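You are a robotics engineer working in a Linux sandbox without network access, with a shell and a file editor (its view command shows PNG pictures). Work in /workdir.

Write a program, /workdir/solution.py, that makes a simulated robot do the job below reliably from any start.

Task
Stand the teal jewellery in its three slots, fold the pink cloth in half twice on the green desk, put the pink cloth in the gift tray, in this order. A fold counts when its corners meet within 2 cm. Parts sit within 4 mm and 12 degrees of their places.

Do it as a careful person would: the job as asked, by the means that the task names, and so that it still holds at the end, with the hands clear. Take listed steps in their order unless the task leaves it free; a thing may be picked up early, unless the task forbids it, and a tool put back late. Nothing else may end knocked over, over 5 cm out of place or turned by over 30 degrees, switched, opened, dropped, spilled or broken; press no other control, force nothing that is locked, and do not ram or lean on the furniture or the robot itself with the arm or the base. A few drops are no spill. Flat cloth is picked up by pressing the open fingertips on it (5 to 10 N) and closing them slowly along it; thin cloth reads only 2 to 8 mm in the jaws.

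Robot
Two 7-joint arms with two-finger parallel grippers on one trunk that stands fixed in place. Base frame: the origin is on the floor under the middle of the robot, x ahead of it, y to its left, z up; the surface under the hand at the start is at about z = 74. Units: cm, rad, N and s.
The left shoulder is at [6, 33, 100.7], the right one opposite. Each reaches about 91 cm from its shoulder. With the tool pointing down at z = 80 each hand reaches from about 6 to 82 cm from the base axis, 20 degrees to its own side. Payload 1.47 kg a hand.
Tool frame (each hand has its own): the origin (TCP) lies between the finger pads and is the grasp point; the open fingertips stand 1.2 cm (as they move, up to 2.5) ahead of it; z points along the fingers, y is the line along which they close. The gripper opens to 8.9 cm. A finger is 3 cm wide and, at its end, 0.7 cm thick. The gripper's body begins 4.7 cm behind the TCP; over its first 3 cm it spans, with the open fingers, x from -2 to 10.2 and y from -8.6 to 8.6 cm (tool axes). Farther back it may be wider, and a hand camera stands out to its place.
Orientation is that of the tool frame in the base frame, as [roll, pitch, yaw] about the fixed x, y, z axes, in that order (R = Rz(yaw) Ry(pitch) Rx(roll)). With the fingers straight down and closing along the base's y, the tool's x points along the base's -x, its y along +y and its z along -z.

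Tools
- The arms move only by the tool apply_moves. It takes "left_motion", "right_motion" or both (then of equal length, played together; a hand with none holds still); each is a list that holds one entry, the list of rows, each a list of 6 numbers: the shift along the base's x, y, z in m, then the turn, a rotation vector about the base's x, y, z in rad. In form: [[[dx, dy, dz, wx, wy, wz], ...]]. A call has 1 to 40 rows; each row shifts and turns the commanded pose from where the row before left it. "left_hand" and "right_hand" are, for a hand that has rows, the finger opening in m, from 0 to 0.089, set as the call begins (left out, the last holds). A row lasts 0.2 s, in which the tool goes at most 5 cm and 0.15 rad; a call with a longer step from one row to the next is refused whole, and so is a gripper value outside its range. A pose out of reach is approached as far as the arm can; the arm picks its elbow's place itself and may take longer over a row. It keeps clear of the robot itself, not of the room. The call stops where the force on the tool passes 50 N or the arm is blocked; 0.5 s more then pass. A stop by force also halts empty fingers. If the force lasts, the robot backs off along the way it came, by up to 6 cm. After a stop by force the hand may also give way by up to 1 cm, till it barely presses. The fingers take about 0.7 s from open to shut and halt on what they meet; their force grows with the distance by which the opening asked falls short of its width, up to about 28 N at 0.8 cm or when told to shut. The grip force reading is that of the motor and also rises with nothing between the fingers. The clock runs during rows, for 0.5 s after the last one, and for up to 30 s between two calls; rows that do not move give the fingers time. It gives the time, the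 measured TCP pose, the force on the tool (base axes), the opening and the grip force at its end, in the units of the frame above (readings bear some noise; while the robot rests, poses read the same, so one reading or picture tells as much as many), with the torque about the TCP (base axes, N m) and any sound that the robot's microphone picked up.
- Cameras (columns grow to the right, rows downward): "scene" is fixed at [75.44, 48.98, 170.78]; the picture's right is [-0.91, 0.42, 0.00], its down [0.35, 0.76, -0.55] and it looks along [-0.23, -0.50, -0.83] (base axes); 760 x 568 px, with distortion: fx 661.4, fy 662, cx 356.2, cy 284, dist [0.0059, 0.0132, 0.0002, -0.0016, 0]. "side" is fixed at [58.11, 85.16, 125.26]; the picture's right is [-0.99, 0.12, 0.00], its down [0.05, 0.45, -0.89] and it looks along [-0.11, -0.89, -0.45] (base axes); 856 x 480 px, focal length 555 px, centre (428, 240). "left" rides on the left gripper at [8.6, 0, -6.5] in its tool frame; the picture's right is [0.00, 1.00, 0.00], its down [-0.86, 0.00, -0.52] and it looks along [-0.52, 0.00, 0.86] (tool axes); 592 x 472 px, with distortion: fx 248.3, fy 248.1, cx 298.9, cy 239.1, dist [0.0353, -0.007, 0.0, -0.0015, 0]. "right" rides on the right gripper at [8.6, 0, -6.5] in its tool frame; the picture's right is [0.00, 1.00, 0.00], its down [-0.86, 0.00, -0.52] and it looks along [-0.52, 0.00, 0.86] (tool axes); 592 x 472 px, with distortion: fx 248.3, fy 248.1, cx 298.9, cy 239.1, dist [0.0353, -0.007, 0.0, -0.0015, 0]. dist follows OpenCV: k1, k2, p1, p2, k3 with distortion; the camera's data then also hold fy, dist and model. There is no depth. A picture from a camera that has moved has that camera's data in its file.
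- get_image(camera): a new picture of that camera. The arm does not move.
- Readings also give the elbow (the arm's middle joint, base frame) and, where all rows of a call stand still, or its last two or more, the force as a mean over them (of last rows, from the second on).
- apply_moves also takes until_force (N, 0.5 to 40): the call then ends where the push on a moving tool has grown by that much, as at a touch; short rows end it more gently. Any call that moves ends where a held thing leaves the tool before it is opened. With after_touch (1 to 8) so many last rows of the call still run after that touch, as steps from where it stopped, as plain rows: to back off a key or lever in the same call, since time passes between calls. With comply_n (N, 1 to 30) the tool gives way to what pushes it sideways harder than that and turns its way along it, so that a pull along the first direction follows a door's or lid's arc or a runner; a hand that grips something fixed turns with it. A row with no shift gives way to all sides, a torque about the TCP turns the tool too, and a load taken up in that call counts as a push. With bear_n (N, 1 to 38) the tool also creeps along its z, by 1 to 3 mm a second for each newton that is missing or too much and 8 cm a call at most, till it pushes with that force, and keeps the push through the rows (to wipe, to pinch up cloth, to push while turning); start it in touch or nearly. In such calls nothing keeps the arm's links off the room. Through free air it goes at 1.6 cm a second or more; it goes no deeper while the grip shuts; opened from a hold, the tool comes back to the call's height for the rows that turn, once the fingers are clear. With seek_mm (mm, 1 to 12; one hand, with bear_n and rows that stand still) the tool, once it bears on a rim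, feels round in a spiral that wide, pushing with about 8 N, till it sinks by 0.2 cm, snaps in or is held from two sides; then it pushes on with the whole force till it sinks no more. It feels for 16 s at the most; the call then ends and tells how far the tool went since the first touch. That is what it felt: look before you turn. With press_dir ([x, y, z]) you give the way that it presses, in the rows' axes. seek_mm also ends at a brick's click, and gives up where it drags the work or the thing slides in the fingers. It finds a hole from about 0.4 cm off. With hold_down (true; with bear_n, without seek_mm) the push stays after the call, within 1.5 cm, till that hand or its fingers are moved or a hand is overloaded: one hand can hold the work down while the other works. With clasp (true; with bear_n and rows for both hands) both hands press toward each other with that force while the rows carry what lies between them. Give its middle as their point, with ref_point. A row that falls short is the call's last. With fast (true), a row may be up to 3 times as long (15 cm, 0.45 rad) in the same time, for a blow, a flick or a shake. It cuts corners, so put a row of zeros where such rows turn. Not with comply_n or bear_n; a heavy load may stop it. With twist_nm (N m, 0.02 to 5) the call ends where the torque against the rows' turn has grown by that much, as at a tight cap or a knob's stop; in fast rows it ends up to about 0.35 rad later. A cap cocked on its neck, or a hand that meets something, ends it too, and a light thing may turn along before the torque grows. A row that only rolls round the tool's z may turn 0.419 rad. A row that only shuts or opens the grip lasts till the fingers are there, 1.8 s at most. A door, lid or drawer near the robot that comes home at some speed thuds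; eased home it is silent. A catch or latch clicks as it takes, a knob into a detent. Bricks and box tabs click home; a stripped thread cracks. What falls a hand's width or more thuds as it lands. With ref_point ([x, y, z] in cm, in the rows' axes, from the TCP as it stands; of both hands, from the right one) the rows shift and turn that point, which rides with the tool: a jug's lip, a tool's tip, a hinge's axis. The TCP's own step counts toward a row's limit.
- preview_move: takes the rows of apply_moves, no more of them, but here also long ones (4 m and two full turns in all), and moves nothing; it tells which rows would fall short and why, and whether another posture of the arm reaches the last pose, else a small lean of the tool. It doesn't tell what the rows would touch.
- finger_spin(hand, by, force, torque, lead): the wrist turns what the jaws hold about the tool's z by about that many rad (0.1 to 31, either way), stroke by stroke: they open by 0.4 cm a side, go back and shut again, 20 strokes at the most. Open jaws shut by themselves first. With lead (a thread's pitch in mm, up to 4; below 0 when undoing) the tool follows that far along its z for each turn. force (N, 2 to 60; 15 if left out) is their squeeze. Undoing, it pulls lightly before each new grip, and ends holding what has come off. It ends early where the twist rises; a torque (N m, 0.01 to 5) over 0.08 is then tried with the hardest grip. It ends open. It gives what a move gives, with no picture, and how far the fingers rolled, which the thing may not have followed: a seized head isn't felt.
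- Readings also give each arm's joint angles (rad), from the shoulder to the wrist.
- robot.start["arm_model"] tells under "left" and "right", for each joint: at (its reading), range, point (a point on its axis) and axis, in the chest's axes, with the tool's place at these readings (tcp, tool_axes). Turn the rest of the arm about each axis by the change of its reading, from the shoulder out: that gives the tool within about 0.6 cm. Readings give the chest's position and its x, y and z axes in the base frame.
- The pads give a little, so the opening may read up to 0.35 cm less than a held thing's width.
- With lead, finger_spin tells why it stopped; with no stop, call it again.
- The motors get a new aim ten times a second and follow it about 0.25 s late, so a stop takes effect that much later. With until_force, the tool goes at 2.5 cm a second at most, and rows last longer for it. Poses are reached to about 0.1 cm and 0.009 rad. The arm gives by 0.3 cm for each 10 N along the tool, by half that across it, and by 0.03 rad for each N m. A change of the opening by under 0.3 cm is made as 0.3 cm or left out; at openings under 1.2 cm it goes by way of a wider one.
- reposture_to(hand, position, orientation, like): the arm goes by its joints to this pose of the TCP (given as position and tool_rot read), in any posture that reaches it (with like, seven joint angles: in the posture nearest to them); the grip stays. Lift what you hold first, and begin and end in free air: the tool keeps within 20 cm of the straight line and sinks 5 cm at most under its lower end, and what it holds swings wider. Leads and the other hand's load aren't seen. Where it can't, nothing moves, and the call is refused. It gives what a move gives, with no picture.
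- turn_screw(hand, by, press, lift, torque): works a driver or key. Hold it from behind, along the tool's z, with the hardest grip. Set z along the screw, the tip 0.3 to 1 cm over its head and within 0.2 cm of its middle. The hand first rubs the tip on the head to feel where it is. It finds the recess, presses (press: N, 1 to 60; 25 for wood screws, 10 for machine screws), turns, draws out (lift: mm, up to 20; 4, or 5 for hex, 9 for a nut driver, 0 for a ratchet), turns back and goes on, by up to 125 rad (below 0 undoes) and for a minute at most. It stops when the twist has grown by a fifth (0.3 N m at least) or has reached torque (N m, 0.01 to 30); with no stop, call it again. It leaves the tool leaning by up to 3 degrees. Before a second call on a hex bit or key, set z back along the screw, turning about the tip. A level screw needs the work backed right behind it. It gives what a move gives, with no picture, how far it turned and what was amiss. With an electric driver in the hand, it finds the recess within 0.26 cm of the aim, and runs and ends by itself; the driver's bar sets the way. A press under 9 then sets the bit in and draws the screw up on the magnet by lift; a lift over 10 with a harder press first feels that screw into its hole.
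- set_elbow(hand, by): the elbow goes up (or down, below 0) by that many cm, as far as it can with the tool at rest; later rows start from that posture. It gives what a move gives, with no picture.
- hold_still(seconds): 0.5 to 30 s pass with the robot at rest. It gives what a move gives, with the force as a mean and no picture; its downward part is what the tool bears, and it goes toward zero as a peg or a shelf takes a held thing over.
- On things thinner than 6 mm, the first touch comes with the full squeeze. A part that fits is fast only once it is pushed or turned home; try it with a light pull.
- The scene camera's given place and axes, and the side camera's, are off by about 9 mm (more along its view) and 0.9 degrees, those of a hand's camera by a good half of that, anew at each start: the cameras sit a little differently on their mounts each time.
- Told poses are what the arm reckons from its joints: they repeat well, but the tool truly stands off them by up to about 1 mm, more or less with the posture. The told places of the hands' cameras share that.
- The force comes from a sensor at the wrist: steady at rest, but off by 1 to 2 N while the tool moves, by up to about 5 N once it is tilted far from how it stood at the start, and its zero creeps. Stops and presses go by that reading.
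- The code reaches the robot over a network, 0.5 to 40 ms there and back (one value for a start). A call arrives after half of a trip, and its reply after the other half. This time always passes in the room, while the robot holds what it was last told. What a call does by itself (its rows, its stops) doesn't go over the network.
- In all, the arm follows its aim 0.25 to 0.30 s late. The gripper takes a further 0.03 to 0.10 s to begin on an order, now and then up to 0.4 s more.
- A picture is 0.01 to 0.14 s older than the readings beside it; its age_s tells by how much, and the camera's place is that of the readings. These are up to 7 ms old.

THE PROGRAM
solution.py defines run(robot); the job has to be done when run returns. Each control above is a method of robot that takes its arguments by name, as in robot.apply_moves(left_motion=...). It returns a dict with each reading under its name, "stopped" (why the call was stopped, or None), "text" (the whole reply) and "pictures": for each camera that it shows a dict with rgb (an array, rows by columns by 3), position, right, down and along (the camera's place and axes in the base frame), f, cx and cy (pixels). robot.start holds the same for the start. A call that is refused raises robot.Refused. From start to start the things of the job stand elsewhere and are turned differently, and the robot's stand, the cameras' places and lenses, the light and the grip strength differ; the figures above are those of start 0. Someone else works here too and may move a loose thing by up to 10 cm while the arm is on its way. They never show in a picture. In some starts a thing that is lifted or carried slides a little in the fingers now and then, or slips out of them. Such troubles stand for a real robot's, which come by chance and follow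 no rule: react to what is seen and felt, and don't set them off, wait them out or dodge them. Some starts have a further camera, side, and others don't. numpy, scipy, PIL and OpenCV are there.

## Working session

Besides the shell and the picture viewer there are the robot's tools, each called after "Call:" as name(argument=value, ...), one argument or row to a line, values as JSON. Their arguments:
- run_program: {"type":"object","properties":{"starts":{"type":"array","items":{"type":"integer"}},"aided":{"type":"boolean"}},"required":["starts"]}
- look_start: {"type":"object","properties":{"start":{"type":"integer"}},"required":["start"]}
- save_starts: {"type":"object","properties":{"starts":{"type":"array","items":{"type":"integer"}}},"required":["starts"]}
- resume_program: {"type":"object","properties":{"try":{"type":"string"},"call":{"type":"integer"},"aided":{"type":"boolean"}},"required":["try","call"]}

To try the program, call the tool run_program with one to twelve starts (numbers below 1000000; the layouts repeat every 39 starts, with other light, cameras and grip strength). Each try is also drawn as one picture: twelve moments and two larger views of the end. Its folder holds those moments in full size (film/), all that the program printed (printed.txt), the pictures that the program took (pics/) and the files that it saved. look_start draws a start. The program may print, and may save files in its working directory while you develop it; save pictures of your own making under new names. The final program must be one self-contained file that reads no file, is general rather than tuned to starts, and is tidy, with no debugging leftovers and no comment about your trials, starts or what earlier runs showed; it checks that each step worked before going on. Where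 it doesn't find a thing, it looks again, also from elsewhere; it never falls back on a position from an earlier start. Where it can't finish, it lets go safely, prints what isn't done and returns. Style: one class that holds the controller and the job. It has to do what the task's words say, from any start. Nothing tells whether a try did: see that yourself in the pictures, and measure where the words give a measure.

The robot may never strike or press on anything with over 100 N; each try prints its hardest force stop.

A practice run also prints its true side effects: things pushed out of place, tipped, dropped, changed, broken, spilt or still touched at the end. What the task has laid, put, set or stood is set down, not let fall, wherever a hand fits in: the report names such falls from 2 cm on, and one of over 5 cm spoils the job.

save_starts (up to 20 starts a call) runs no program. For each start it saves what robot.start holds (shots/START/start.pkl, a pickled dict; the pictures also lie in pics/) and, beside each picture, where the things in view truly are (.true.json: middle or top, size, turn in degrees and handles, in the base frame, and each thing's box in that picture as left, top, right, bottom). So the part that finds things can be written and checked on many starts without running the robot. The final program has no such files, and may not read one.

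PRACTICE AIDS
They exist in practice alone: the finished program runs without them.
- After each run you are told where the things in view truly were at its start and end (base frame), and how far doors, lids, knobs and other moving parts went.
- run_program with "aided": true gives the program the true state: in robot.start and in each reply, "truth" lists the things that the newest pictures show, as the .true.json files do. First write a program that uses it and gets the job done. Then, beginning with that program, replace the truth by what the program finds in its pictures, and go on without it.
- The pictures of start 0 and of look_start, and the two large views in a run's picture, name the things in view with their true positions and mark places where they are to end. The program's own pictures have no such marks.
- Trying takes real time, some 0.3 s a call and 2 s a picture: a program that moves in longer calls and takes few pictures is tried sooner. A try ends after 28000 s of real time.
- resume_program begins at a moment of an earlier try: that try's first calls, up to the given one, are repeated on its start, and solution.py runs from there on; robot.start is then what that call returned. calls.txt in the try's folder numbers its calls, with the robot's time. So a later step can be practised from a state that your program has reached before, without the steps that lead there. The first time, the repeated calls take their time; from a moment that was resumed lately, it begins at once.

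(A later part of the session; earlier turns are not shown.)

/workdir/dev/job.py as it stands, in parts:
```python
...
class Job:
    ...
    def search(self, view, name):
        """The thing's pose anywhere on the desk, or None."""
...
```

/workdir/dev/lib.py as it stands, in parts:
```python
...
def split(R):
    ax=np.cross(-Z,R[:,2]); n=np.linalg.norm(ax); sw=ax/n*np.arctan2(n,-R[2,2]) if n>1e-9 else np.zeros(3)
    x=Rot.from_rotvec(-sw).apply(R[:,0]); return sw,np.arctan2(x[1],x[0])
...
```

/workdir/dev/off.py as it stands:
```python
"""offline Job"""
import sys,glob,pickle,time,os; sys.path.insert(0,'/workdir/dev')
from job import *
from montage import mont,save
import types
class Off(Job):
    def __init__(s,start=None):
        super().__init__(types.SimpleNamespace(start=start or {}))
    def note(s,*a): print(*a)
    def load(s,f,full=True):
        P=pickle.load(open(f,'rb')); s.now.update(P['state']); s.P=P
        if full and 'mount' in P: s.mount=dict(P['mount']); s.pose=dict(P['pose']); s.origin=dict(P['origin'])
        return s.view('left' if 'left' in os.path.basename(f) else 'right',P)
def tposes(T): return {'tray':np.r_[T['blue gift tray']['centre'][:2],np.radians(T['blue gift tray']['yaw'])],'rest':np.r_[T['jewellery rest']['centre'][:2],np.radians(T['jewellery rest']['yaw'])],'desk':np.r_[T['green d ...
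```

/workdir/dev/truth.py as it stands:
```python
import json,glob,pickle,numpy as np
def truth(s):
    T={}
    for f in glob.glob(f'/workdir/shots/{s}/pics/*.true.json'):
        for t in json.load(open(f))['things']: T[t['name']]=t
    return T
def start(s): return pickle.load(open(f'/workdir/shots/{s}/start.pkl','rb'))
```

```bash
cd /workdir/dev; cat t_dry.py; cat t_f3.py; cat t_cg.py; cat pk2.py; ls ../runs | tail -5; ls ../runs/123*
```

```text
from off import *
from truth import *
class Dry(Off):
    V=Dev.V
    def note(s,*a):
        if a[0]=='SKIP': print(n,*a)
        if a[0]=='plan' and a[1].max()<0.75: print(n,a[0],a[1].round(1))
    def peek(s): pass
    def __init__(s,T,d):
        super().__init__(); s.pose=tposes(T); s.pose['tray'][:2]+=d; s.seated=list(PIECES); s.worst={}; s.stage=''; s.now['clock']=0
        for h in SIDE: s.set(h,HOME[h],tool(0)); s.now[h+'_gripper_width']=0.3; s.now[h+'_ft_force']=[0,0,0]
    def set(s,h,p,R):
        s.now[h+'_position']=p; s.now[h+'_tool_rot']=Rotation.from_matrix(R).as_euler('xyz')
        s.now[h+'_joint angles']=[0,0,0,2,0,1,SIDE[h]*wrap(swing_and_facing(R)[1]-bearing(h,p))]
    def call(s,control,**k):
        if control=='apply_moves':
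            hs=[h for h in SIDE if h+'_motion' in k]
            for h in hs:
                if h+'_hand' in k: s.now[h+'_gripper_width']=max(k[h+'_hand']*100,0.3)
            for i in range(len(k[hs[0]+'_motion'][0])):
                for h in hs:
                    r=np.array(k[h+'_motion'][0][i]); p=s.position(h)+100*r[:3]; R=turn(r[3:])@s.axes(h); s.set(h,p,R)
                    B=p+np.r_[hull(s.opening(h)),[(x,0,z) for x in (3,6,9) for z in (-6.5,)]]@R.T; g=s.ground(None,B,1.0); c=(B[:,2]-g)[g>74.5]
                    for key,val in (('clear',c.min() if len(c) else 9),('reach',spare_reach(h,p,R)),('apart',s.apart()-(1.5 if s.stage=='f2' else 4))):
                        s.worst[s.stage,key]=min(s.worst.get((s.stage,key),(9,)),(val,h[0],str(p.round()),str(R[:,2].round(1)),round(np.degrees(swing_and_facing(R)[1]))))
        return dict(stopped=None)
    def apart(s):
        P=[s.position(h)+np.r_[hull(s.opening(h)),[(x,0,-8) for x in (3,6,9)],[(0,y,-5.5) for y in (-4,0,4)]]@s.axes(h).T for h in SIDE]
        return np.linalg.norm(P[0][:,None]-P[1],axis=2).min()
    def picture(s,h): pass
    def press_evenly(s,poses,push): return s.press(poses,push)
    def cloth_outline(s,*a): return np.array([s.bench()])
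    def relocate(s,name,goal,lift): s.pose[name]=goal
    def locate(s,*a): pass
def rect(c,w,d): return np.array([at(c,74)+[x*d/2,y*w/2,0] for x,y in((-1,1),(-1,-1),(1,-1),(1,1))])
rng=np.random.default_rng(int(sys.argv[1]) if len(sys.argv)>1 else 0)
for n in range(39):
    T=truth(n); d=np.zeros(2)
    if len(sys.argv)>1:
        for _ in range(99):
            d=unit(rng.uniform(0,7))[:2]*rng.uniform(4,10); j=Dry(T,d); Q=place(j.pose['tray'],np.array([(x,y,0) for x in(-10.3,10.3) for y in(-14,14)]))
            if j.on_desk(Q,0).all() and gap_to_box(j.pose['tray'],TRAY_HALF,place(j.pose['rest'],[(x,0,0) for x in(-10,0,10)])).min()>3: break
    j=Dry(T,d)
    try: j.park_rest()
    except RuntimeError as e: print(n,e); continue
    b=j.bench(); out=[]
    taken=max(place(j.pose[name], np.array([(-x, y, 0), (x, y, 0), (x, -y, 0), (-x, -y, 0)]))[:, 1].max() for name, (x, y) in (("tray", TRAY_HALF), ("rest", REST_HALF)))
    ye=max(j.free_from() + 27, min(j.pose['desk'][1]+44.7 - 8, 18))+1; S=rect([b[0]+17,ye-7.3],14.6,29.2)
    K=rect([b[0]+13.5,j.free_from()+16],14.4,14.4); j.corners=j.quadrangle=lambda o:o; j.packed=lambda:1; j.spread=lambda o:out.append('F1 NONE')
    tk=j.take_corner; j.take_corner=lambda *a: tk(*a) or out.append('take NONE')
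    for st,f in (('f1',lambda:j.first_fold(rect(b+[17,0,0],29.2,29.2))),('f2',lambda:j.second_fold(S)),('ev',lambda:j.even_up(K)),('pk',lambda:j.pack(K))):
        j.stage='l'+st
        j.look_at_cloth()
        j.stage=st
        f()
    out+=[f'{k[0]} {k[1]} {v[0]:.1f} {v[1:]}' for k,v in j.worst.items() if k[0] and v[0]<(1 if k[1]=='clear' else -0.2)]
    if out: print(n,b[:2].round(),f'room {b[1]-taken:.0f}',out)
import sys,glob,re,numpy as np,ast
np.set_printoptions(precision=1,suppress=True,linewidth=200,sign=' ',floatmode='fixed')
A=[]
for run in sorted(sum((glob.glob(f'/workdir/runs/{a}*') for a in sys.argv[1:]),[])):
    L=[l for l in open(run+'/log.txt') if not l.startswith('   ')]; st=None; pk=[]
    for l in L:
        if ' TOP ' in l: top=np.array(ast.literal_eval(re.search(r'\[\[.*?\]\]',l)[0]))
        if 'peek' in l: pk.append(np.array(ast.literal_eval(re.search(r'\[\[.*?\]\]',l)[0])))
        if 'R first_fold begin' in l:
            o=np.argsort((np.arctan2(*(top-top.mean(0))[:,1::-1].T)-np.pi/2)%(2*np.pi)); flat=top[o]; sh=(np.linalg.norm(flat[0]-flat[2])-np.linalg.norm(flat[1]-flat[3]))/2**.5
        if 'R second_fold begin' in l: f1=top[o]; pk=[]
        if 'R second_fold end' in l and len(pk)>1:
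            X=np.array(ast.literal_eval(re.search(r'\[\[.*?\]\]',l)[0]))[o]; H=pk[0][o]; H=H-H.mean(0); Y=pk[1][o]; Y=Y-Y.mean(0)
            print(run[-12:-9],run[-3:],o,f'sh{sh:5.1f}','F1 far',(f1[0]-f1[3])[:2],'near',(f1[1]-f1[2])[:2],'| hang y',H[:,1],'z',H[:,2],'| laid x',Y[:,0],'y',Y[:,1],'| x',X[:,0],'y',X[:,1]); A.append(np.r_[X[:,0],X[:,1],(f1[0]-f1[3])[:2],(f1[1]-f1[2])[:2],H[:,1],H[:,2]])
A=np.array(A); print('mean',A.mean(0)); print('sd  ',A.std(0))
import sys,glob,re,numpy as np,ast
np.set_printoptions(precision=1,suppress=True,linewidth=200)
for run in sorted(glob.glob(f'/workdir/runs/{sys.argv[1]}*')):
    L=[l for l in open(run+'/log.txt') if not l.startswith('   ')]; st=None; rows=[]
    d=np.array([1,1,0])/2**.5; n=np.array([-1,1,0])/2**.5
    for l in L:
        m=re.search(r'R (even_up|pack) (begin|end)',l)
        if m and m[2]=='begin': st=m[1]; k=0; print(run[-3:],st,'before',end=' '); X=top-top.mean(0); print('a',X@d,'c',X@n,'z',top[:,2]-74)
        elif m: st=None; print('      ',l[l.index('[['):].strip())
        if ' TOP ' in l: top=np.array(ast.literal_eval(re.search(r'\[\[.*?\]\]',l)[0]))
        if st and 'peek' in l:
            C=np.array(ast.literal_eval(re.search(r'\[\[.*?\]\]',l)[0])); k+=1
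            h=re.findall(r'\[([-\d. ]+)\]',l)
            if h and k in(2,3): f=np.array(h[-1].split(),float)[:3]; X=C-f; print('      ',('','push','shut','hang')[k],'a',X@d,'c',X@n,'z',X[:,2]) if k==2 or st=='even_up' else 0
            elif k==1: X=C-C.mean(0); print('       push a',X@d,'c',X@n,'z',C[:,2]-74, 'moved',((C-top).mean(0)@d).round(1))
import cv2,glob,numpy as np,sys
ims=[]
for pat in sys.argv[1:]:
    run,name=pat.split('/')
    for f in sorted(glob.glob(f'/workdir/runs/{run}*/{name}*.jpg')):
        im=cv2.imread(f); b,g,r=[im[...,i].astype(int) for i in range(3)]
        m=((r-g>45)&(b>g-12)).astype(np.uint8); n,l,st,c=cv2.connectedComponentsWithStats(m)
        if n>1:
            k=1+np.argmax(st[1:,4]); x,y,w,h=st[k,:4]; s=min(max(w,h)//2+25,280); cx,cy=x+w//2,y+h//2
            im=cv2.copyMakeBorder(im,300,300,300,300,0)[cy+300-s:cy+300+s,cx+300-s:cx+300+s]
        im=cv2.resize(im,(400,400),interpolation=cv2.INTER_CUBIC); cv2.putText(im,f.split('runs/')[1][:3]+' '+f.split('start')[1][:-4],(3,14),0,0.5,(0,255,255),1); ims.append(im)
W=min(4,len(ims))
while len(ims)%W: ims.append(ims[0]*0)
cv2.imwrite('/workdir/view/a.png',np.vstack([np.hstack(ims[i:i+W]) for i in range(0,len(ims),W)]))
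123_start526
123_start531
123_start535
123_start538
123_start542
../runs/123_start507:
c01_top.jpg
c01_top.pkl
c02_top.jpg
c02_top.pkl
c03_top.jpg
c03_top.pkl
c04_top.jpg
c04_top.pkl
c05_top.jpg
c05_top.pkl
c06_top.jpg
c06_top.pkl
c07_top.jpg
c07_top.pkl
c08_top.jpg
c08_top.pkl
calls.txt
film
film.png
log.txt
p001_left.jpg
p001_left.pkl
p002_right.jpg
p002_right.pkl
p003_left.jpg
p003_left.pkl
p004_right.jpg
p004_right.pkl
p005_left.jpg
p005_left.pkl
p006_right.jpg
p006_right.pkl
p007_left.jpg
p007_left.pkl
p008_right.jpg
p008_right.pkl
p009_left.jpg
p009_left.pkl
p010_right.jpg
p010_right.pkl
p011_right.jpg
p011_right.pkl
p012_right.jpg
p012_right.pkl
p013_left.jpg
p013_left.pkl
p014_right.jpg
p014_right.pkl
p015_left.jpg
p015_left.pkl
p016_right.jpg
p016_right.pkl
p017_left.jpg
p017_left.pkl
p018_right.jpg
p018_right.pkl
p019_left.jpg
p019_left.pkl
p020_right.jpg
p020_right.pkl
p021_left.jpg
p021_left.pkl
p022_right.jpg
p022_right.pkl
p023_left.jpg
p023_left.pkl
p024_right.jpg
p024_right.pkl
p025_left.jpg
p025_left.pkl
p026_right.jpg
p026_right.pkl
p027_left.jpg
p027_left.pkl
p028_right.jpg
p028_right.pkl
pics
printed.txt
solution.py

../runs/123_start510:
c01_top.jpg
c01_top.pkl
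c02_top.jpg
c02_top.pkl
c03_top.jpg
c03_top.pkl
c04_top.jpg
c04_top.pkl
c05_top.jpg
c05_top.pkl
c06_top.jpg
c06_top.pkl
c07_top.jpg
c07_top.pkl
c08_top.jpg
c08_top.pkl
calls.txt
film
film.png
log.txt
p001_left.jpg
p001_left.pkl
p002_right.jpg
p002_right.pkl
p003_left.jpg
p003_left.pkl
p004_right.jpg
p004_right.pkl
p005_left.jpg
p005_left.pkl
p006_right.jpg
p006_right.pkl
p007_left.jpg
p007_left.pkl
p008_right.jpg
p008_right.pkl
p009_left.jpg
p009_left.pkl
p010_right.jpg
p010_right.pkl
p011_right.jpg
p011_right.pkl
p012_right.jpg
p012_right.pkl
p013_left.jpg
p013_left.pkl
p014_right.jpg
p014_right.pkl
p015_left.jpg
p015_left.pkl
p016_right.jpg
p016_right.pkl
p017_left.jpg
p017_left.pkl
p018_right.jpg
p018_right.pkl
p019_left.jpg
p019_left.pkl
p020_right.jpg
p020_right.pkl
p021_left.jpg
p021_left.pkl
p022_right.jpg
p022_right.pkl
p023_left.jpg
p023_left.pkl
p024_right.jpg
p024_right.pkl
p025_left.jpg
p025_left.pkl
p026_right.jpg
p026_right.pkl
p027_left.jpg
p027_left.pkl
p028_right.jpg
p028_right.pkl
pics
printed.txt
solution.py

../runs/123_start512:
c01_top.jpg
c01_top.pkl
c02_top.jpg
c02_top.pkl
c03_top.jpg
c03_top.pkl
c04_top.jpg
c04_top.pkl
c05_top.jpg
c05_top.pkl
c06_top.jpg
c06_top.pkl
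c07_top.jpg
c07_top.pkl
c08_top.jpg
c08_top.pkl
c09_top.jpg
c09_top.pkl
c10_top.jpg
c10_top.pkl
c11_top.jpg
c11_top.pkl
c12_top.jpg
c12_top.pkl
c13_top.jpg
c13_top.pkl
calls.txt
film
film.png
log.txt
p001_left.jpg
p001_left.pkl
p002_right.jpg
p002_right.pkl
p003_left.jpg
p003_left.pkl
p004_right.jpg
p004_right.pkl
p005_left.jpg
p005_left.pkl
p006_right.jpg
p006_right.pkl
p007_left.jpg
p007_left.pkl
p008_right.jpg
p008_right.pkl
p009_left.jpg
p009_left.pkl
p010_right.jpg
p010_right.pkl
p011_right.jpg
p011_right.pkl
p012_right.jpg
p012_right.pkl
p013_left.jpg
p013_left.pkl
p014_right.jpg
p014_right.pkl
p015_left.jpg
p015_left.pkl
p016_right.jpg
p016_right.pkl
p017_left.jpg
p017_left.pkl
p018_right.jpg
p018_right.pkl
p019_left.jpg
p019_left.pkl
p020_right.jpg
p020_right.pkl
p021_left.jpg
p021_left.pkl
p022_right.jpg
p022_right.pkl
p023_left.jpg
p023_left.pkl
p024_right.jpg
p024_right.pkl
p025_left.jpg
p025_left.pkl
p026_right.jpg
p026_right.pkl
p027_left.jpg
p027_left.pkl
p028_right.jpg
p028_right.pkl
p029_left.jpg
p029_left.pkl
p030_right.jpg
p030_right.pkl
p031_left.jpg
p031_left.pkl
p032_right.jpg
p032_right.pkl
p033_left.jpg
p033_left.pkl
p034_right.jpg
p034_right.pkl
p035_left.jpg
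p035_left.pkl
p036_right.jpg
p036_right.pkl
p037_right.jpg
p037_right.pkl
p038_right.jpg
p038_right.pkl
p039_right.jpg
p039_right.pkl
pics
printed.txt
solution.py

../runs/123_start516:
c01_top.jpg
c01_top.pkl
c02_top.jpg
c02_top.pkl
c03_top.jpg
c03_top.pkl
c04_top.jpg
c04_top.pkl
c05_top.jpg
c05_top.pkl
c06_top.jpg
c06_top.pkl
c07_top.jpg
c07_top.pkl
calls.txt
film
film.png
log.txt
p001_left.jpg
p001_left.pkl
p002_right.jpg
p002_right.pkl
p003_left.jpg
p003_left.pkl
p004_right.jpg
p004_right.pkl
p005_left.jpg
p005_left.pkl
p006_right.jpg
p006_right.pkl
p007_left.jpg
p007_left.pkl
p008_right.jpg
p008_right.pkl
p009_left.jpg
p009_left.pkl
p010_right.jpg
p010_right.pkl
p011_right.jpg
p011_right.pkl
p012_right.jpg
p012_right.pkl
p013_left.jpg
p013_left.pkl
p014_right.jpg
p014_right.pkl
p015_left.jpg
p015_left.pkl
p016_right.jpg
p016_right.pkl
p017_left.jpg
p017_left.pkl
p018_right.jpg
p018_right.pkl
p019_left.jpg
p019_left.pkl
p020_right.jpg
p020_right.pkl
p021_left.jpg
p021_left.pkl
p022_right.jpg
p022_right.pkl
p023_left.jpg
p023_left.pkl
p024_right.jpg
p024_right.pkl
p025_left.jpg
p025_left.pkl
p026_right.jpg
p026_right.pkl
pics
printed.txt
solution.py

../runs/123_start518:
c01_top.jpg
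c01_top.pkl
c02_top.jpg
c02_top.pkl
c03_top.jpg
c03_top.pkl
c04_top.jpg
c04_top.pkl
c05_top.jpg
c05_top.pkl
c06_top.jpg
c06_top.pkl
c07_top.jpg
c07_top.pkl
c08_top.jpg
c08_top.pkl
c09_top.jpg
c09_top.pkl
c10_top.jpg
c10_top.pkl
c11_top.jpg
c11_top.pkl
c12_top.jpg
c12_top.pkl
calls.txt
film
film.png
log.txt
p001_left.jpg
p001_left.pkl
p002_right.jpg
p002_right.pkl
p003_left.jpg
p003_left.pkl
p004_right.jpg
p004_right.pkl
p005_left.jpg
p005_left.pkl
p006_right.jpg
p006_right.pkl
p007_left.jpg
p007_left.pkl
p008_right.jpg
p008_right.pkl
p009_left.jpg
p009_left.pkl
p010_right.jpg
p010_right.pkl
p011_right.jpg
p011_right.pkl
p012_right.jpg
p012_right.pkl
p013_left.jpg
p013_left.pkl
p014_right.jpg
p014_right.pkl
p015_left.jpg
p015_left.pkl
p016_right.jpg
p016_right.pkl
p017_left.jpg
p017_left.pkl
p018_right.jpg
p018_right.pkl
p019_left.jpg
p019_left.pkl
p020_right.jpg
p020_right.pkl
p021_left.jpg
p021_left.pkl
p022_right.jpg
p022_right.pkl
p023_left.jpg
p023_left.pkl
p024_right.jpg
p024_right.pkl
p025_left.jpg
p025_left.pkl
p026_right.jpg
p026_right.pkl
p027_left.jpg
p027_left.pkl
p028_right.jpg
p028_right.pkl
p029_left.jpg
p029_left.pkl
p030_right.jpg
p030_right.pkl
p031_left.jpg
p031_left.pkl
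p032_right.jpg
p032_right.pkl
p033_left.jpg
p033_left.pkl
p034_right.jpg
p034_right.pkl
p035_right.jpg
p035_right.pkl
p036_right.jpg
p036_right.pkl
p037_right.jpg
p037_right.pkl
pics
printed.txt
solution.py

../runs/123_start520:
c01_top.jpg
c01_top.pkl
c02_top.jpg
c02_top.pkl
c03_top.jpg
c03_top.pkl
c04_top.jpg
c04_top.pkl
c05_top.jpg
c05_top.pkl
c06_top.jpg
c06_top.pkl
c07_top.jpg
c07_top.pkl
c08_top.jpg
c08_top.pkl
c09_top.jpg
c09_top.pkl
c10_top.jpg
c10_top.pkl
c11_top.jpg
c11_top.pkl
c12_top.jpg
c12_top.pkl
calls.txt
film
film.png
log.txt
p001_left.jpg
p001_left.pkl
p002_right.jpg
p002_right.pkl
p003_left.jpg
p003_left.pkl
p004_right.jpg
p004_right.pkl
p005_left.jpg
p005_left.pkl
p006_right.jpg
p006_right.pkl
p007_left.jpg
p007_left.pkl
p008_right.jpg
p008_right.pkl
p009_left.jpg
p009_left.pkl
p010_right.jpg
p010_right.pkl
p011_right.jpg
p011_right.pkl
p012_right.jpg
p012_right.pkl
p013_left.jpg
p013_left.pkl
p014_right.jpg
p014_right.pkl
p015_left.jpg
p015_left.pkl
p016_right.jpg
p016_right.pkl
p017_left.jpg
p017_left.pkl
p018_right.jpg
p018_right.pkl
p019_left.jpg
p019_left.pkl
p020_right.jpg
p020_right.pkl
p021_left.jpg
p021_left.pkl
p022_right.jpg
p022_right.pkl
p023_left.jpg
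p023_left.pkl
p024_right.jpg
p024_right.pkl
p025_left.jpg
p025_left.pkl
p026_right.jpg
p026_right.pkl
p027_left.jpg
p027_left.pkl
p028_right.jpg
p028_right.pkl
p029_left.jpg
p029_left.pkl
p030_right.jpg
p030_right.pkl
p031_left.jpg
p031_left.pkl
p032_right.jpg
p032_right.pkl
p033_left.jpg
p033_left.pkl
p034_right.jpg
p034_right.pkl
p035_left.jpg
p035_left.pkl
p036_right.jpg
p036_right.pkl
pics
printed.txt
solution.py

../runs/123_start523:
c01_top.jpg
c01_top.pkl
c02_top.jpg
c02_top.pkl
c03_top.jpg
c03_top.pkl
c04_top.jpg
c04_top.pkl
c05_top.jpg
c05_top.pkl
c06_top.jpg
c06_top.pkl
c07_top.jpg
c07_top.pkl
c08_top.jpg
c08_top.pkl
calls.txt
film
film.png
log.txt
p001_left.jpg
p001_left.pkl
p002_right.jpg
p002_right.pkl
p003_left.jpg
p003_left.pkl
p004_right.jpg
p004_right.pkl
p005_left.jpg
p005_left.pkl
p006_right.jpg
p006_right.pkl
p007_left.jpg
p007_left.pkl
p008_right.jpg
p008_right.pkl
p009_left.jpg
p009_left.pkl
p010_right.jpg
p010_right.pkl
p011_right.jpg
p011_right.pkl
p012_right.jpg
p012_right.pkl
p013_left.jpg
p013_left.pkl
p014_right.jpg
p014_right.pkl
p015_left.jpg
p015_left.pkl
p016_right.jpg
p016_right.pkl
p017_left.jpg
p017_left.pkl
p018_right.jpg
p018_right.pkl
p019_left.jpg
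p019_left.pkl
p020_right.jpg
p020_right.pkl
p021_left.jpg
p021_left.pkl
p022_right.jpg
p022_right.pkl
p023_left.jpg
p023_left.pkl
p024_right.jpg
p024_right.pkl
p025_left.jpg
p025_left.pkl
p026_right.jpg
p026_right.pkl
p027_right.jpg
p027_right.pkl
p028_right.jpg
p028_right.pkl
p029_right.jpg
p029_right.pkl
pics
printed.txt
solution.py

../runs/123_start526:
c01_top.jpg
c01_top.pkl
c02_top.jpg
c02_top.pkl
c03_top.jpg
c03_top.pkl
c04_top.jpg
c04_top.pkl
c05_top.jpg
c05_top.pkl
c06_top.jpg
c06_top.pkl
c07_top.jpg
c07_top.pkl
c08_top.jpg
c08_top.pkl
calls.txt
film
film.png
log.txt
p001_left.jpg
p001_left.pkl
p002_right.jpg
p002_right.pkl
p003_left.jpg
p003_left.pkl
p004_right.jpg
p004_right.pkl
p005_left.jpg
p005_left.pkl
p006_right.jpg
p006_right.pkl
p007_left.jpg
p007_left.pkl
p008_right.jpg
p008_right.pkl
p009_left.jpg
p009_left.pkl
p010_right.jpg
p010_right.pkl
p011_right.jpg
p011_right.pkl
p012_right.jpg
p012_right.pkl
p013_left.jpg
p013_left.pkl
p014_right.jpg
p014_right.pkl
p015_left.jpg
p015_left.pkl
p016_right.jpg
p016_right.pkl
p017_left.jpg
p017_left.pkl
p018_right.jpg
p018_right.pkl
p019_left.jpg
p019_left.pkl
p020_right.jpg
p020_right.pkl
p021_left.jpg
p021_left.pkl
p022_right.jpg
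p022_right.pkl
p023_left.jpg
p023_left.pkl
p024_right.jpg
p024_right.pkl
p025_left.jpg
p025_left.pkl
p026_right.jpg
p026_right.pkl
p027_right.jpg
p027_right.pkl
p028_right.jpg
p028_right.pkl
p029_right.jpg
p029_right.pkl
pics
printed.txt
solution.py

../runs/123_start531:
c01_top.jpg
c01_top.pkl
c02_top.jpg
c02_top.pkl
c03_top.jpg
c03_top.pkl
c04_top.jpg
c04_top.pkl
c05_top.jpg
c05_top.pkl
c06_top.jpg
c06_top.pkl
c07_top.jpg
c07_top.pkl
c08_top.jpg
c08_top.pkl
c09_top.jpg
c09_top.pkl
c10_top.jpg
c10_top.pkl
calls.txt
film
film.png
log.txt
p001_left.jpg
p001_left.pkl
p002_right.jpg
p002_right.pkl
p003_left.jpg
p003_left.pkl
p004_right.jpg
p004_right.pkl
p005_left.jpg
p005_left.pkl
p006_right.jpg
p006_right.pkl
p007_left.jpg
p007_left.pkl
p008_right.jpg
p008_right.pkl
p009_left.jpg
p009_left.pkl
p010_right.jpg
p010_right.pkl
p011_right.jpg
p011_right.pkl
p012_right.jpg
p012_right.pkl
p013_left.jpg
p013_left.pkl
p014_right.jpg
p014_right.pkl
p015_left.jpg
p015_left.pkl
p016_right.jpg
p016_right.pkl
p017_left.jpg
p017_left.pkl
p018_right.jpg
p018_right.pkl
p019_left.jpg
p019_left.pkl
p020_right.jpg
p020_right.pkl
p021_left.jpg
p021_left.pkl
p022_right.jpg
p022_right.pkl
p023_left.jpg
p023_left.pkl
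p024_right.jpg
p024_right.pkl
p025_left.jpg
p025_left.pkl
p026_right.jpg
p026_right.pkl
p027_left.jpg
p027_left.pkl
p028_right.jpg
p028_right.pkl
p029_left.jpg
p029_left.pkl
p030_right.jpg
p030_right.pkl
p031_left.jpg
p031_left.pkl
p032_right.jpg
p032_right.pkl
pics
printed.txt
solution.py

../runs/123_start535:
c01_top.jpg
c01_top.pkl
c02_top.jpg
c02_top.pkl
c03_top.jpg
c03_top.pkl
c04_top.jpg
c04_top.pkl
c05_top.jpg
c05_top.pkl
c06_top.jpg
c06_top.pkl
c07_top.jpg
c07_top.pkl
c08_top.jpg
c08_top.pkl
c09_top.jpg
c09_top.pkl
calls.txt
film
film.png
log.txt
p001_left.jpg
p001_left.pkl
p002_right.jpg
p002_right.pkl
p003_left.jpg
p003_left.pkl
p004_right.jpg
p004_right.pkl
p005_left.jpg
p005_left.pkl
p006_right.jpg
p006_right.pkl
p007_left.jpg
p007_left.pkl
p008_right.jpg
p008_right.pkl
p009_left.jpg
p009_left.pkl
p010_right.jpg
p010_right.pkl
p011_right.jpg
p011_right.pkl
p012_right.jpg
p012_right.pkl
p013_left.jpg
p013_left.pkl
p014_right.jpg
p014_right.pkl
p015_left.jpg
p015_left.pkl
p016_right.jpg
p016_right.pkl
p017_left.jpg
p017_left.pkl
p018_right.jpg
p018_right.pkl
p019_left.jpg
p019_left.pkl
p020_right.jpg
p020_right.pkl
p021_left.jpg
p021_left.pkl
p022_right.jpg
p022_right.pkl
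p023_left.jpg
p023_left.pkl
p024_right.jpg
p024_right.pkl
p025_left.jpg
p025_left.pkl
p026_right.jpg
p026_right.pkl
p027_left.jpg
p027_left.pkl
p028_right.jpg
p028_right.pkl
p029_right.jpg
p029_right.pkl
p030_right.jpg
p030_right.pkl
p031_right.jpg
p031_right.pkl
pics
printed.txt
solution.py

../runs/123_start538:
c01_top.jpg
c01_top.pkl
c02_top.jpg
c02_top.pkl
c03_top.jpg
c03_top.pkl
c04_top.jpg
c04_top.pkl
c05_top.jpg
c05_top.pkl
c06_top.jpg
c06_top.pkl
c07_top.jpg
c07_top.pkl
c08_top.jpg
c08_top.pkl
c09_top.jpg
c09_top.pkl
c10_top.jpg
c10_top.pkl
c11_top.jpg
c11_top.pkl
calls.txt
film
film.png
log.txt
p001_left.jpg
p001_left.pkl
p002_right.jpg
p002_right.pkl
p003_left.jpg
p003_left.pkl
p004_right.jpg
p004_right.pkl
p005_left.jpg
p005_left.pkl
p006_right.jpg
p006_right.pkl
p007_left.jpg
p007_left.pkl
p008_right.jpg
p008_right.pkl
p009_left.jpg
p009_left.pkl
p010_right.jpg
p010_right.pkl
p011_right.jpg
p011_right.pkl
p012_right.jpg
p012_right.pkl
p013_left.jpg
p013_left.pkl
p014_right.jpg
p014_right.pkl
p015_left.jpg
p015_left.pkl
p016_right.jpg
p016_right.pkl
p017_left.jpg
p017_left.pkl
p018_right.jpg
p018_right.pkl
p019_left.jpg
p019_left.pkl
p020_right.jpg
p020_right.pkl
p021_left.jpg
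p021_left.pkl
p022_right.jpg
p022_right.pkl
p023_left.jpg
p023_left.pkl
p024_right.jpg
p024_right.pkl
p025_left.jpg
p025_left.pkl
p026_right.jpg
p026_right.pkl
p027_left.jpg
p027_left.pkl
p028_right.jpg
p028_right.pkl
p029_left.jpg
p029_left.pkl
p030_right.jpg
p030_right.pkl
p031_left.jpg
p031_left.pkl
p032_right.jpg
p032_right.pkl
p033_left.jpg
p033_left.pkl
p034_right.jpg
p034_right.pkl
pics
printed.txt
solution.py

../runs/123_start542:
c01_top.jpg
c01_top.pkl
c02_top.jpg
c02_top.pkl
c03_top.jpg
c03_top.pkl
c04_top.jpg
c04_top.pkl
c05_top.jpg
c05_top.pkl
c06_top.jpg
c06_top.pkl
c07_top.jpg
c07_top.pkl
c08_top.jpg
c08_top.pkl
c09_top.jpg
c09_top.pkl
c10_top.jpg
c10_top.pkl
calls.txt
film
film.png
log.txt
p001_left.jpg
p001_left.pkl
p002_right.jpg
p002_right.pkl
p003_left.jpg
p003_left.pkl
p004_right.jpg
p004_right.pkl
p005_left.jpg
p005_left.pkl
p006_right.jpg
p006_right.pkl
p007_left.jpg
p007_left.pkl
p008_right.jpg
p008_right.pkl
p009_left.jpg
p009_left.pkl
p010_right.jpg
p010_right.pkl
p011_right.jpg
p011_right.pkl
p012_right.jpg
p012_right.pkl
p013_left.jpg
p013_left.pkl
p014_right.jpg
p014_right.pkl
p015_left.jpg
p015_left.pkl
p016_right.jpg
p016_right.pkl
p017_left.jpg
p017_left.pkl
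p018_right.jpg
p018_right.pkl
p019_left.jpg
p019_left.pkl
p020_right.jpg
p020_right.pkl
p021_left.jpg
p021_left.pkl
p022_right.jpg
p022_right.pkl
p023_left.jpg
p023_left.pkl
p024_right.jpg
p024_right.pkl
p025_left.jpg
p025_left.pkl
p026_right.jpg
p026_right.pkl
p027_left.jpg
p027_left.pkl
p028_right.jpg
p028_right.pkl
p029_left.jpg
p029_left.pkl
p030_right.jpg
p030_right.pkl
p031_right.jpg
p031_right.pkl
p032_right.jpg
p032_right.pkl
p033_right.jpg
p033_right.pkl
pics
printed.txt
solution.py
```

```bash
cd /workdir/dev; python3 t_f3.py 122 123 | cut -c1-230; python3 - <<'E'
import glob,re,collections
D=collections.defaultdict(list)
for run in sorted(glob.glob('/workdir/runs/1[0-2][0-9]_start*')):
    try: L=[l for l in open(run+'/log.txt') if not l.startswith('   ')]
    except: continue
    if not L or float(L[0].split()[0])>30: continue
    t=next((float(l.split()[0]) for l in L if 'first_fold begin' in l or 'R f1' in l),None)
    n=int(re.search(r'start(\d+)',run)[1])
    if int(run.split('/')[-1][:3])>=118: D[n%39].append(round(t) if t else '>%d'%float(L[-1].split()[0]))
print(dict(sorted(D.items())))
E
```

```text
123 512 [ 3  0  1  2] sh -0.4 F1 far [-0.4  0.5] near [-0.5  0.4] | hang y [-0.5  1.3  0.2 -0.9] z [ 0.4 -1.1  0.5  0.3] | laid x [ 0.6 -1.1 -0.1  0.7] y [-0.5  1.1  0.3 -1.0] | x [ 0.5 -1.1 -0.2  0.7] y [-0.5  1.0  0.3 -0.9]
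123 518 [ 3  0  1  2] sh -1.2 F1 far [-0.8  0.0] near [-1.0  0.9] | hang y [ 0.0  1.0 -0.5 -0.7] z [ 0.4 -1.3  0.7  0.1] | laid x [ 0.5 -1.4  0.3  0.5] y [-0.2  1.0 -0.0 -0.8] | x [ 0.5 -1.4  0.2  0.5] y [-0.1  1.0 -0.1 -0.7]
123 520 [ 0  3  2  1] sh  0.7 F1 far [ 1.8  0.2] near [ 1.2 -0.2] | hang y [-0.5  0.0  0.4  0.0] z [-0.8  0.3  0.3  0.0] | laid x [-0.6  0.1  0.0  0.4] y [-0.2  0.3  0.2 -0.2] | x [-0.9  0.4  0.4  0.1] y [-0.1  0.1 -0.1  0.0]
123 523 [ 1  0  3  2] sh -0.6 F1 far [-0.4  0.4] near [-0.5  0.4] | hang y [-0.7  1.5  0.5 -1.4] z [ 0.1 -0.8  0.7  0.0] | laid x [ 0.4 -1.1  0.0  0.5] y [-0.4  1.4  0.0 -1.0] | x [ 0.4 -1.1  0.0  0.5] y [-0.4  1.4  0.0 -1.0]
123 526 [ 1  0  3  2] sh -0.4 F1 far [-0.5  1.2] near [-0.4  0.9] | hang y [ 1.0  0.6 -0.8 -0.7] z [ 0.3 -1.1  0.7  0.2] | laid x [ 0.5 -1.2  0.2  0.5] y [ 0.8  0.7 -0.5 -0.9] | x [ 0.5 -1.2  0.1  0.5] y [ 0.8  0.7 -0.5 -0.9]
123 531 [ 0  3  2  1] sh  0.5 F1 far [ 1.1  0.1] near [ 0.7  0.4] | hang y [ 1.8 -0.6 -1.3  0.1] z [-2.3  0.7  1.0  0.7] | laid x [-2.0  0.5  0.5  1.2] y [ 2.1 -1.0 -1.5  0.2] | x [-2.1  0.5  0.5  1.1] y [ 1.9 -0.8 -1.2  0.0]
123 535 [ 1  0  3  2] sh -0.8 F1 far [-0.2  0.3] near [-0.8  0.2] | hang y [-0.3  0.9  0.1 -0.8] z [ 0.1 -0.9  0.6  0.2] | laid x [ 0.3 -1.1  0.4  0.5] y [-0.4  0.8  0.2 -0.8] | x [ 0.3 -1.1  0.3  0.5] y [-0.4  0.8  0.2 -0.8]
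123 538 [ 2  1  0  3] sh -0.3 F1 far [ 0.1  0.1] near [ 0.0  0.1] | hang y [ 0.5 -0.7 -0.8  1.1] z [-0.3  0.2  0.3 -0.2] | laid x [ 0.6 -0.5 -0.6  0.7] y [ 0.7 -0.9 -0.8  1.0] | x [ 0.0 -0.1 -0.2  0.1] y [ 0.5 -0.8 -0.6  0.8]
123 542 [ 3  0  1  2] sh -0.9 F1 far [-0.8  1.1] near [-1.7 -0.2] | hang y [ 0.5  0.0  0.4 -0.9] z [-0.1 -0.2  0.7 -0.5] | laid x [ 0.4 -0.7 -0.3  0.5] y [ 0.6 -0.1  0.7 -1.2] | x [ 0.1 -1.0  0.8  0.1] y [ 0.8  0.2  0.0 -1.1]
mean [-0.1 -0.7  0.2  0.5  0.3  0.4 -0.2 -0.5 -0.0  0.4 -0.3  0.3  0.2  0.5 -0.2 -0.5 -0.2 -0.5  0.6  0.1]
sd   [ 0.8  0.7  0.3  0.3  0.7  0.7  0.4  0.6  0.8  0.4  0.8  0.4  0.8  0.8  0.6  0.7  0.8  0.7  0.2  0.3]
{0: ['>438'], 1: ['>50', 325], 3: ['>52', '>566', '>456'], 5: ['>65', 337, 391], 9: ['>48', '>581', '>477'], 11: ['>55', 383, 363], 13: ['>52', 387, 405], 15: ['>55', 342], 16: [180], 18: ['>57', '>574'], 19: [190], 23: ['>52', 344], 24: ['>54', 356, 219], 27: ['>52', 376], 28: [191], 31: [263], 35: ['>51', 375, 188]}
```

```bash
cd /workdir/dev; python3 t_cg.py 123 | cut -c1-150 | grep -v "push a" | head -60; python3 pk2.py 123_start523/p02[5689] 123_start512/p03[5689] 123_start542/p029 123_start542/p03[023]
```

```text
512 even_up before a [-0.   0.1 -0.1  0. ] c [ 1.5  0.4 -1.1 -0.7] z [0.1 0.8 0.1 0.5]
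       shut a [1.2 1.  1.5 1.5] c [-0.1 -0.  -0.1 -0.1] z [0.3 2.5 0.  0.4]
       hang a [1.2 1.1 1.3 1.5] c [-0.  -0.  -0.1 -0.1] z [ 0.4  2.6 -0.   0.5]
       [[-0.6, 0.3], [-0.2, -0.1], [0.5, 0.0], [0.2, -0.3]] z [0.1 1.7 0.1 0.7] max 1.1 top 2.5
512 pack before a [-0.2 -0.2  0.4 -0. ] c [ 0.6  0.1 -0.4 -0.4] z [0.1 1.7 0.1 0.7]
       shut a [-0.8 -0.2 -0.1  0.2] c [ 0.1 -0.1 -0.  -0. ] z [1.  3.  0.1 1.2]
       [[0.0, 0.7], [-0.3, 0.2], [0.4, -0.2], [-0.1, -0.6]] z [1.1 3.2 1.1 1.4] max 1.3 top 3.7
518 even_up before a [-0.3  0.1 -0.1  0.3] c [ 1.6 -0.3 -0.9 -0.5] z [0.7 1.1 0.1 0.2]
       shut a [1.7 0.6 0.6 1. ] c [-0.1 -0.1 -0.1 -0.1] z [2.1 2.2 0.1 0.8]
       hang a [1.7 0.6 0.6 1. ] c [-0.1 -0.1 -0.1 -0.2] z [2.1 2.2 0.1 0.8]
       [[-0.4, 0.9], [0.1, -0.8], [-0.4, 0.2], [0.6, -0.3]] z [1.6 1.4 0.1 0.1] max 1.7 top 3.1
518 pack before a [ 0.3 -0.4 -0.1  0.2] c [ 0.9 -0.6  0.4 -0.7] z [1.6 1.4 0.1 0.1]
       shut a [ 0.4 -0.3 -0.7  0.2] c [-0.  -0.   0.1 -0.1] z [1.9 1.5 0.8 0.1]
       [[1.2, -0.6], [-0.4, 0.4], [0.1, 0.4], [-0.8, -0.4]] z [2.  1.4 0.9 0.6] max 2.0 top 3.7
520 even_up before a [-0.7  0.1  0.2  0.3] c [ 0.5 -0.1 -0.3 -0.2] z [0.3 0.1 0.6 0.3]
       shut a [-0.8 -0.5 -0.3 -0.2] c [-0.1 -0.   0.1 -0. ] z [0.7 0.1 0.7 0.5]
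       hang a [-1.  -2.9 -0.5 -0.4] c [-0.1 -1.2  0.1  0. ] z [  0.3 -21.    0.5   0.3]
       [[-1.9, -1.4], [5.2, 2.4], [-2.0, -0.5], [-1.5, -0.6]] z [0.7 0.1 0.4 0.2] max 8.1 top 4.8
523 even_up before a [ 0.2  0.  -0.3  0. ] c [ 1.7 -0.6 -1.1 -0. ] z [0.1 0.5 0.1 0.5]
       shut a [0.2 0.6 1.7 0.7] c [ 0.2  0.  -0.2 -0.2] z [0.2 0.  0.  2.4]
       hang a [0.2 0.6 1.6 0.9] c [ 0.1 -0.  -0.4 -0.1] z [ 0.2  0.  -0.2  2.7]
       [[-0.9, 0.5], [-0.1, -0.5], [0.9, -0.1], [-0.1, 0.0]] z [0.1 0.3 0.1 2.1] max 1.9 top 2.9
523 pack before a [-0.2 -0.4  0.6 -0. ] c [ 1.  -0.3 -0.7  0.1] z [0.1 0.3 0.1 2.1]
       shut a [ 0.3 -0.3  1.7  0.6] c [ 0.  -0.1 -0.3  0. ] z [0.  1.1 0.  2.7]
       [[0.9, 0.2], [0.1, 0.8], [-0.0, -1.0], [-0.8, 0.0]] z [1.  1.6 0.5 2.4] max 1.8 top 3.7
526 even_up before a [-0.4  0.9 -0.3 -0.3] c [ 1.3  0.2 -1.  -0.5] z [0.1 0.1 0.2 0.3]
       shut a [0.4 1.1 0.4 0.4] c [-0.1 -0.1  0.  -0.1] z [0.1 0.1 0.  0.3]
       hang a [0.5 1.2 0.3 0.5] c [-0. -0. -0. -0.] z [0.2 0.2 0.1 0.3]
       [[-0.1, 0.1], [-0.1, 0.4], [0.1, -0.4], [0.0, -0.2]] z [0.1 0.1 0.1 0.8] max 0.8 top 1.9
526 pack before a [ 0.   0.2 -0.2 -0.1] c [ 0.1  0.4 -0.4 -0.1] z [0.1 0.1 0.1 0.8]
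       shut a [ 0.5  0.6  0.1 -0.7] c [ 0.   0.1 -0.1 -0. ] z [0.1 0.2 0.3 1.8]
       [[0.0, -0.4], [0.1, -0.4], [-0.3, -0.1], [0.1, 1.0]] z [0.4 0.7 0.5 2. ] max 1.4 top 4.7
531 even_up before a [-0.1  0.8 -0.5 -0.2] c [ 2.8 -0.8 -1.2 -0.9] z [0.1 0.1 0.1 0.1]
       shut a [1.8 1.4 1.4 1.4] c [ 0.2 -0.5 -0.6 -0.5] z [0.2 0.  0.1 0.3]
       hang a [-9.3 -7.2  1.5  1.4] c [-0.8 -3.7 -0.3 -0.2] z [-21.9 -21.7   0.2   0.3]
       [[1.3, 0.9], [4.8, 0.1], [-2.8, -0.8], [-3.3, -0.2]] z [0.1 0.2 0.1 0.1] max 8.1 top 3.3
535 even_up before a [-0.2 -0.  -0.2  0.4] c [ 1.4 -0.5 -0.9 -0. ] z [0.8 0.1 0.1 0.4]
       shut a [0.8 0.6 0.4 0.9] c [-0.   0.1  0.1 -0. ] z [1.8 0.1 0.1 0.5]
       hang a [0.7 0.6 0.4 0.9] c [ 0.  0.  0. -0.] z [1.8 0.1 0.2 0.5]
       [[-0.6, 0.2], [0.1, 0.2], [0.2, -0.2], [0.2, -0.0]] z [1.9 0.1 0.4 0.8] max 1.0 top 2.3
535 pack before a [-0.4  0.2  0.   0.1] c [ 0.6  0.  -0.4 -0.2] z [1.9 0.1 0.4 0.8]
       shut a [ 0.   0.1 -0.2  0.2] c [ 0.1  0.  -0.1  0. ] z [2.4 0.7 1.2 1.3]
       [[0.2, 0.8], [0.3, -0.1], [-0.4, -0.3], [-0.2, -0.3]] z [2.  0.5 1.1 1.2] max 1.3 top 3.0
538 even_up before a [-0.6 -0.6  0.4  0.7] c [-0.4 -0.5  0.4  0.5] z [0.3 0.1 0.1 0.1]
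       shut a [-0.6 -0.6  0.1  0. ] c [-0.1 -0.1 -0.2  0. ] z [2.3 0.9 0.2 0.1]
       hang a [-0.8 -0.7  0.3 -4.1] c [ 0.1 -0.1 -0.  -3. ] z [  2.3   0.8   0.  -21.6]
       [[-2.7, -0.2], [-2.4, 0.0], [-2.7, 1.2], [7.9, -1.1]] z [0.9 0.1 0.1 0.2] max 10.8 top 3.4
542 even_up before a [-0.5  0.6 -0.7  0.7] c [ 0.9 -0.5 -0.8  0.5] z [0.1 1.9 0.1 0.2]
       shut a [1.2 0.8 0.4 2. ] c [0.2 0.1 0.1 0.3] z [0.7 2.1 0.4 0.5]
       hang a [ 0.7 -0.5  0.2  1.5] c [0.1 0.1 0.  0.3] z [1.2 2.3 0.5 1.3]
       [[0.3, 0.1], [0.1, -0.9], [-0.5, -0.2], [0.2, 1.1]] z [0.4 1.8 0.1 0.3] max 2.0 top 3.3
542 pack before a [ 0.2 -0.6 -0.5  0.9] c [-0.1 -0.7  0.2  0.6] z [0.4 1.8 0.1 0.3]
       shut a [-0.9 -1.1 -0.8  0.6] c [ 0.1 -0.1 -0.1  0.1] z [0.7 1.  0.7 0.9]
       [[-0.2, -0.2], [0.5, -0.7], [-0.2, -0.3], [0.1, 1.3]] z [0.6 1.2 1.  0.9] max 2.0 top 4.1
```

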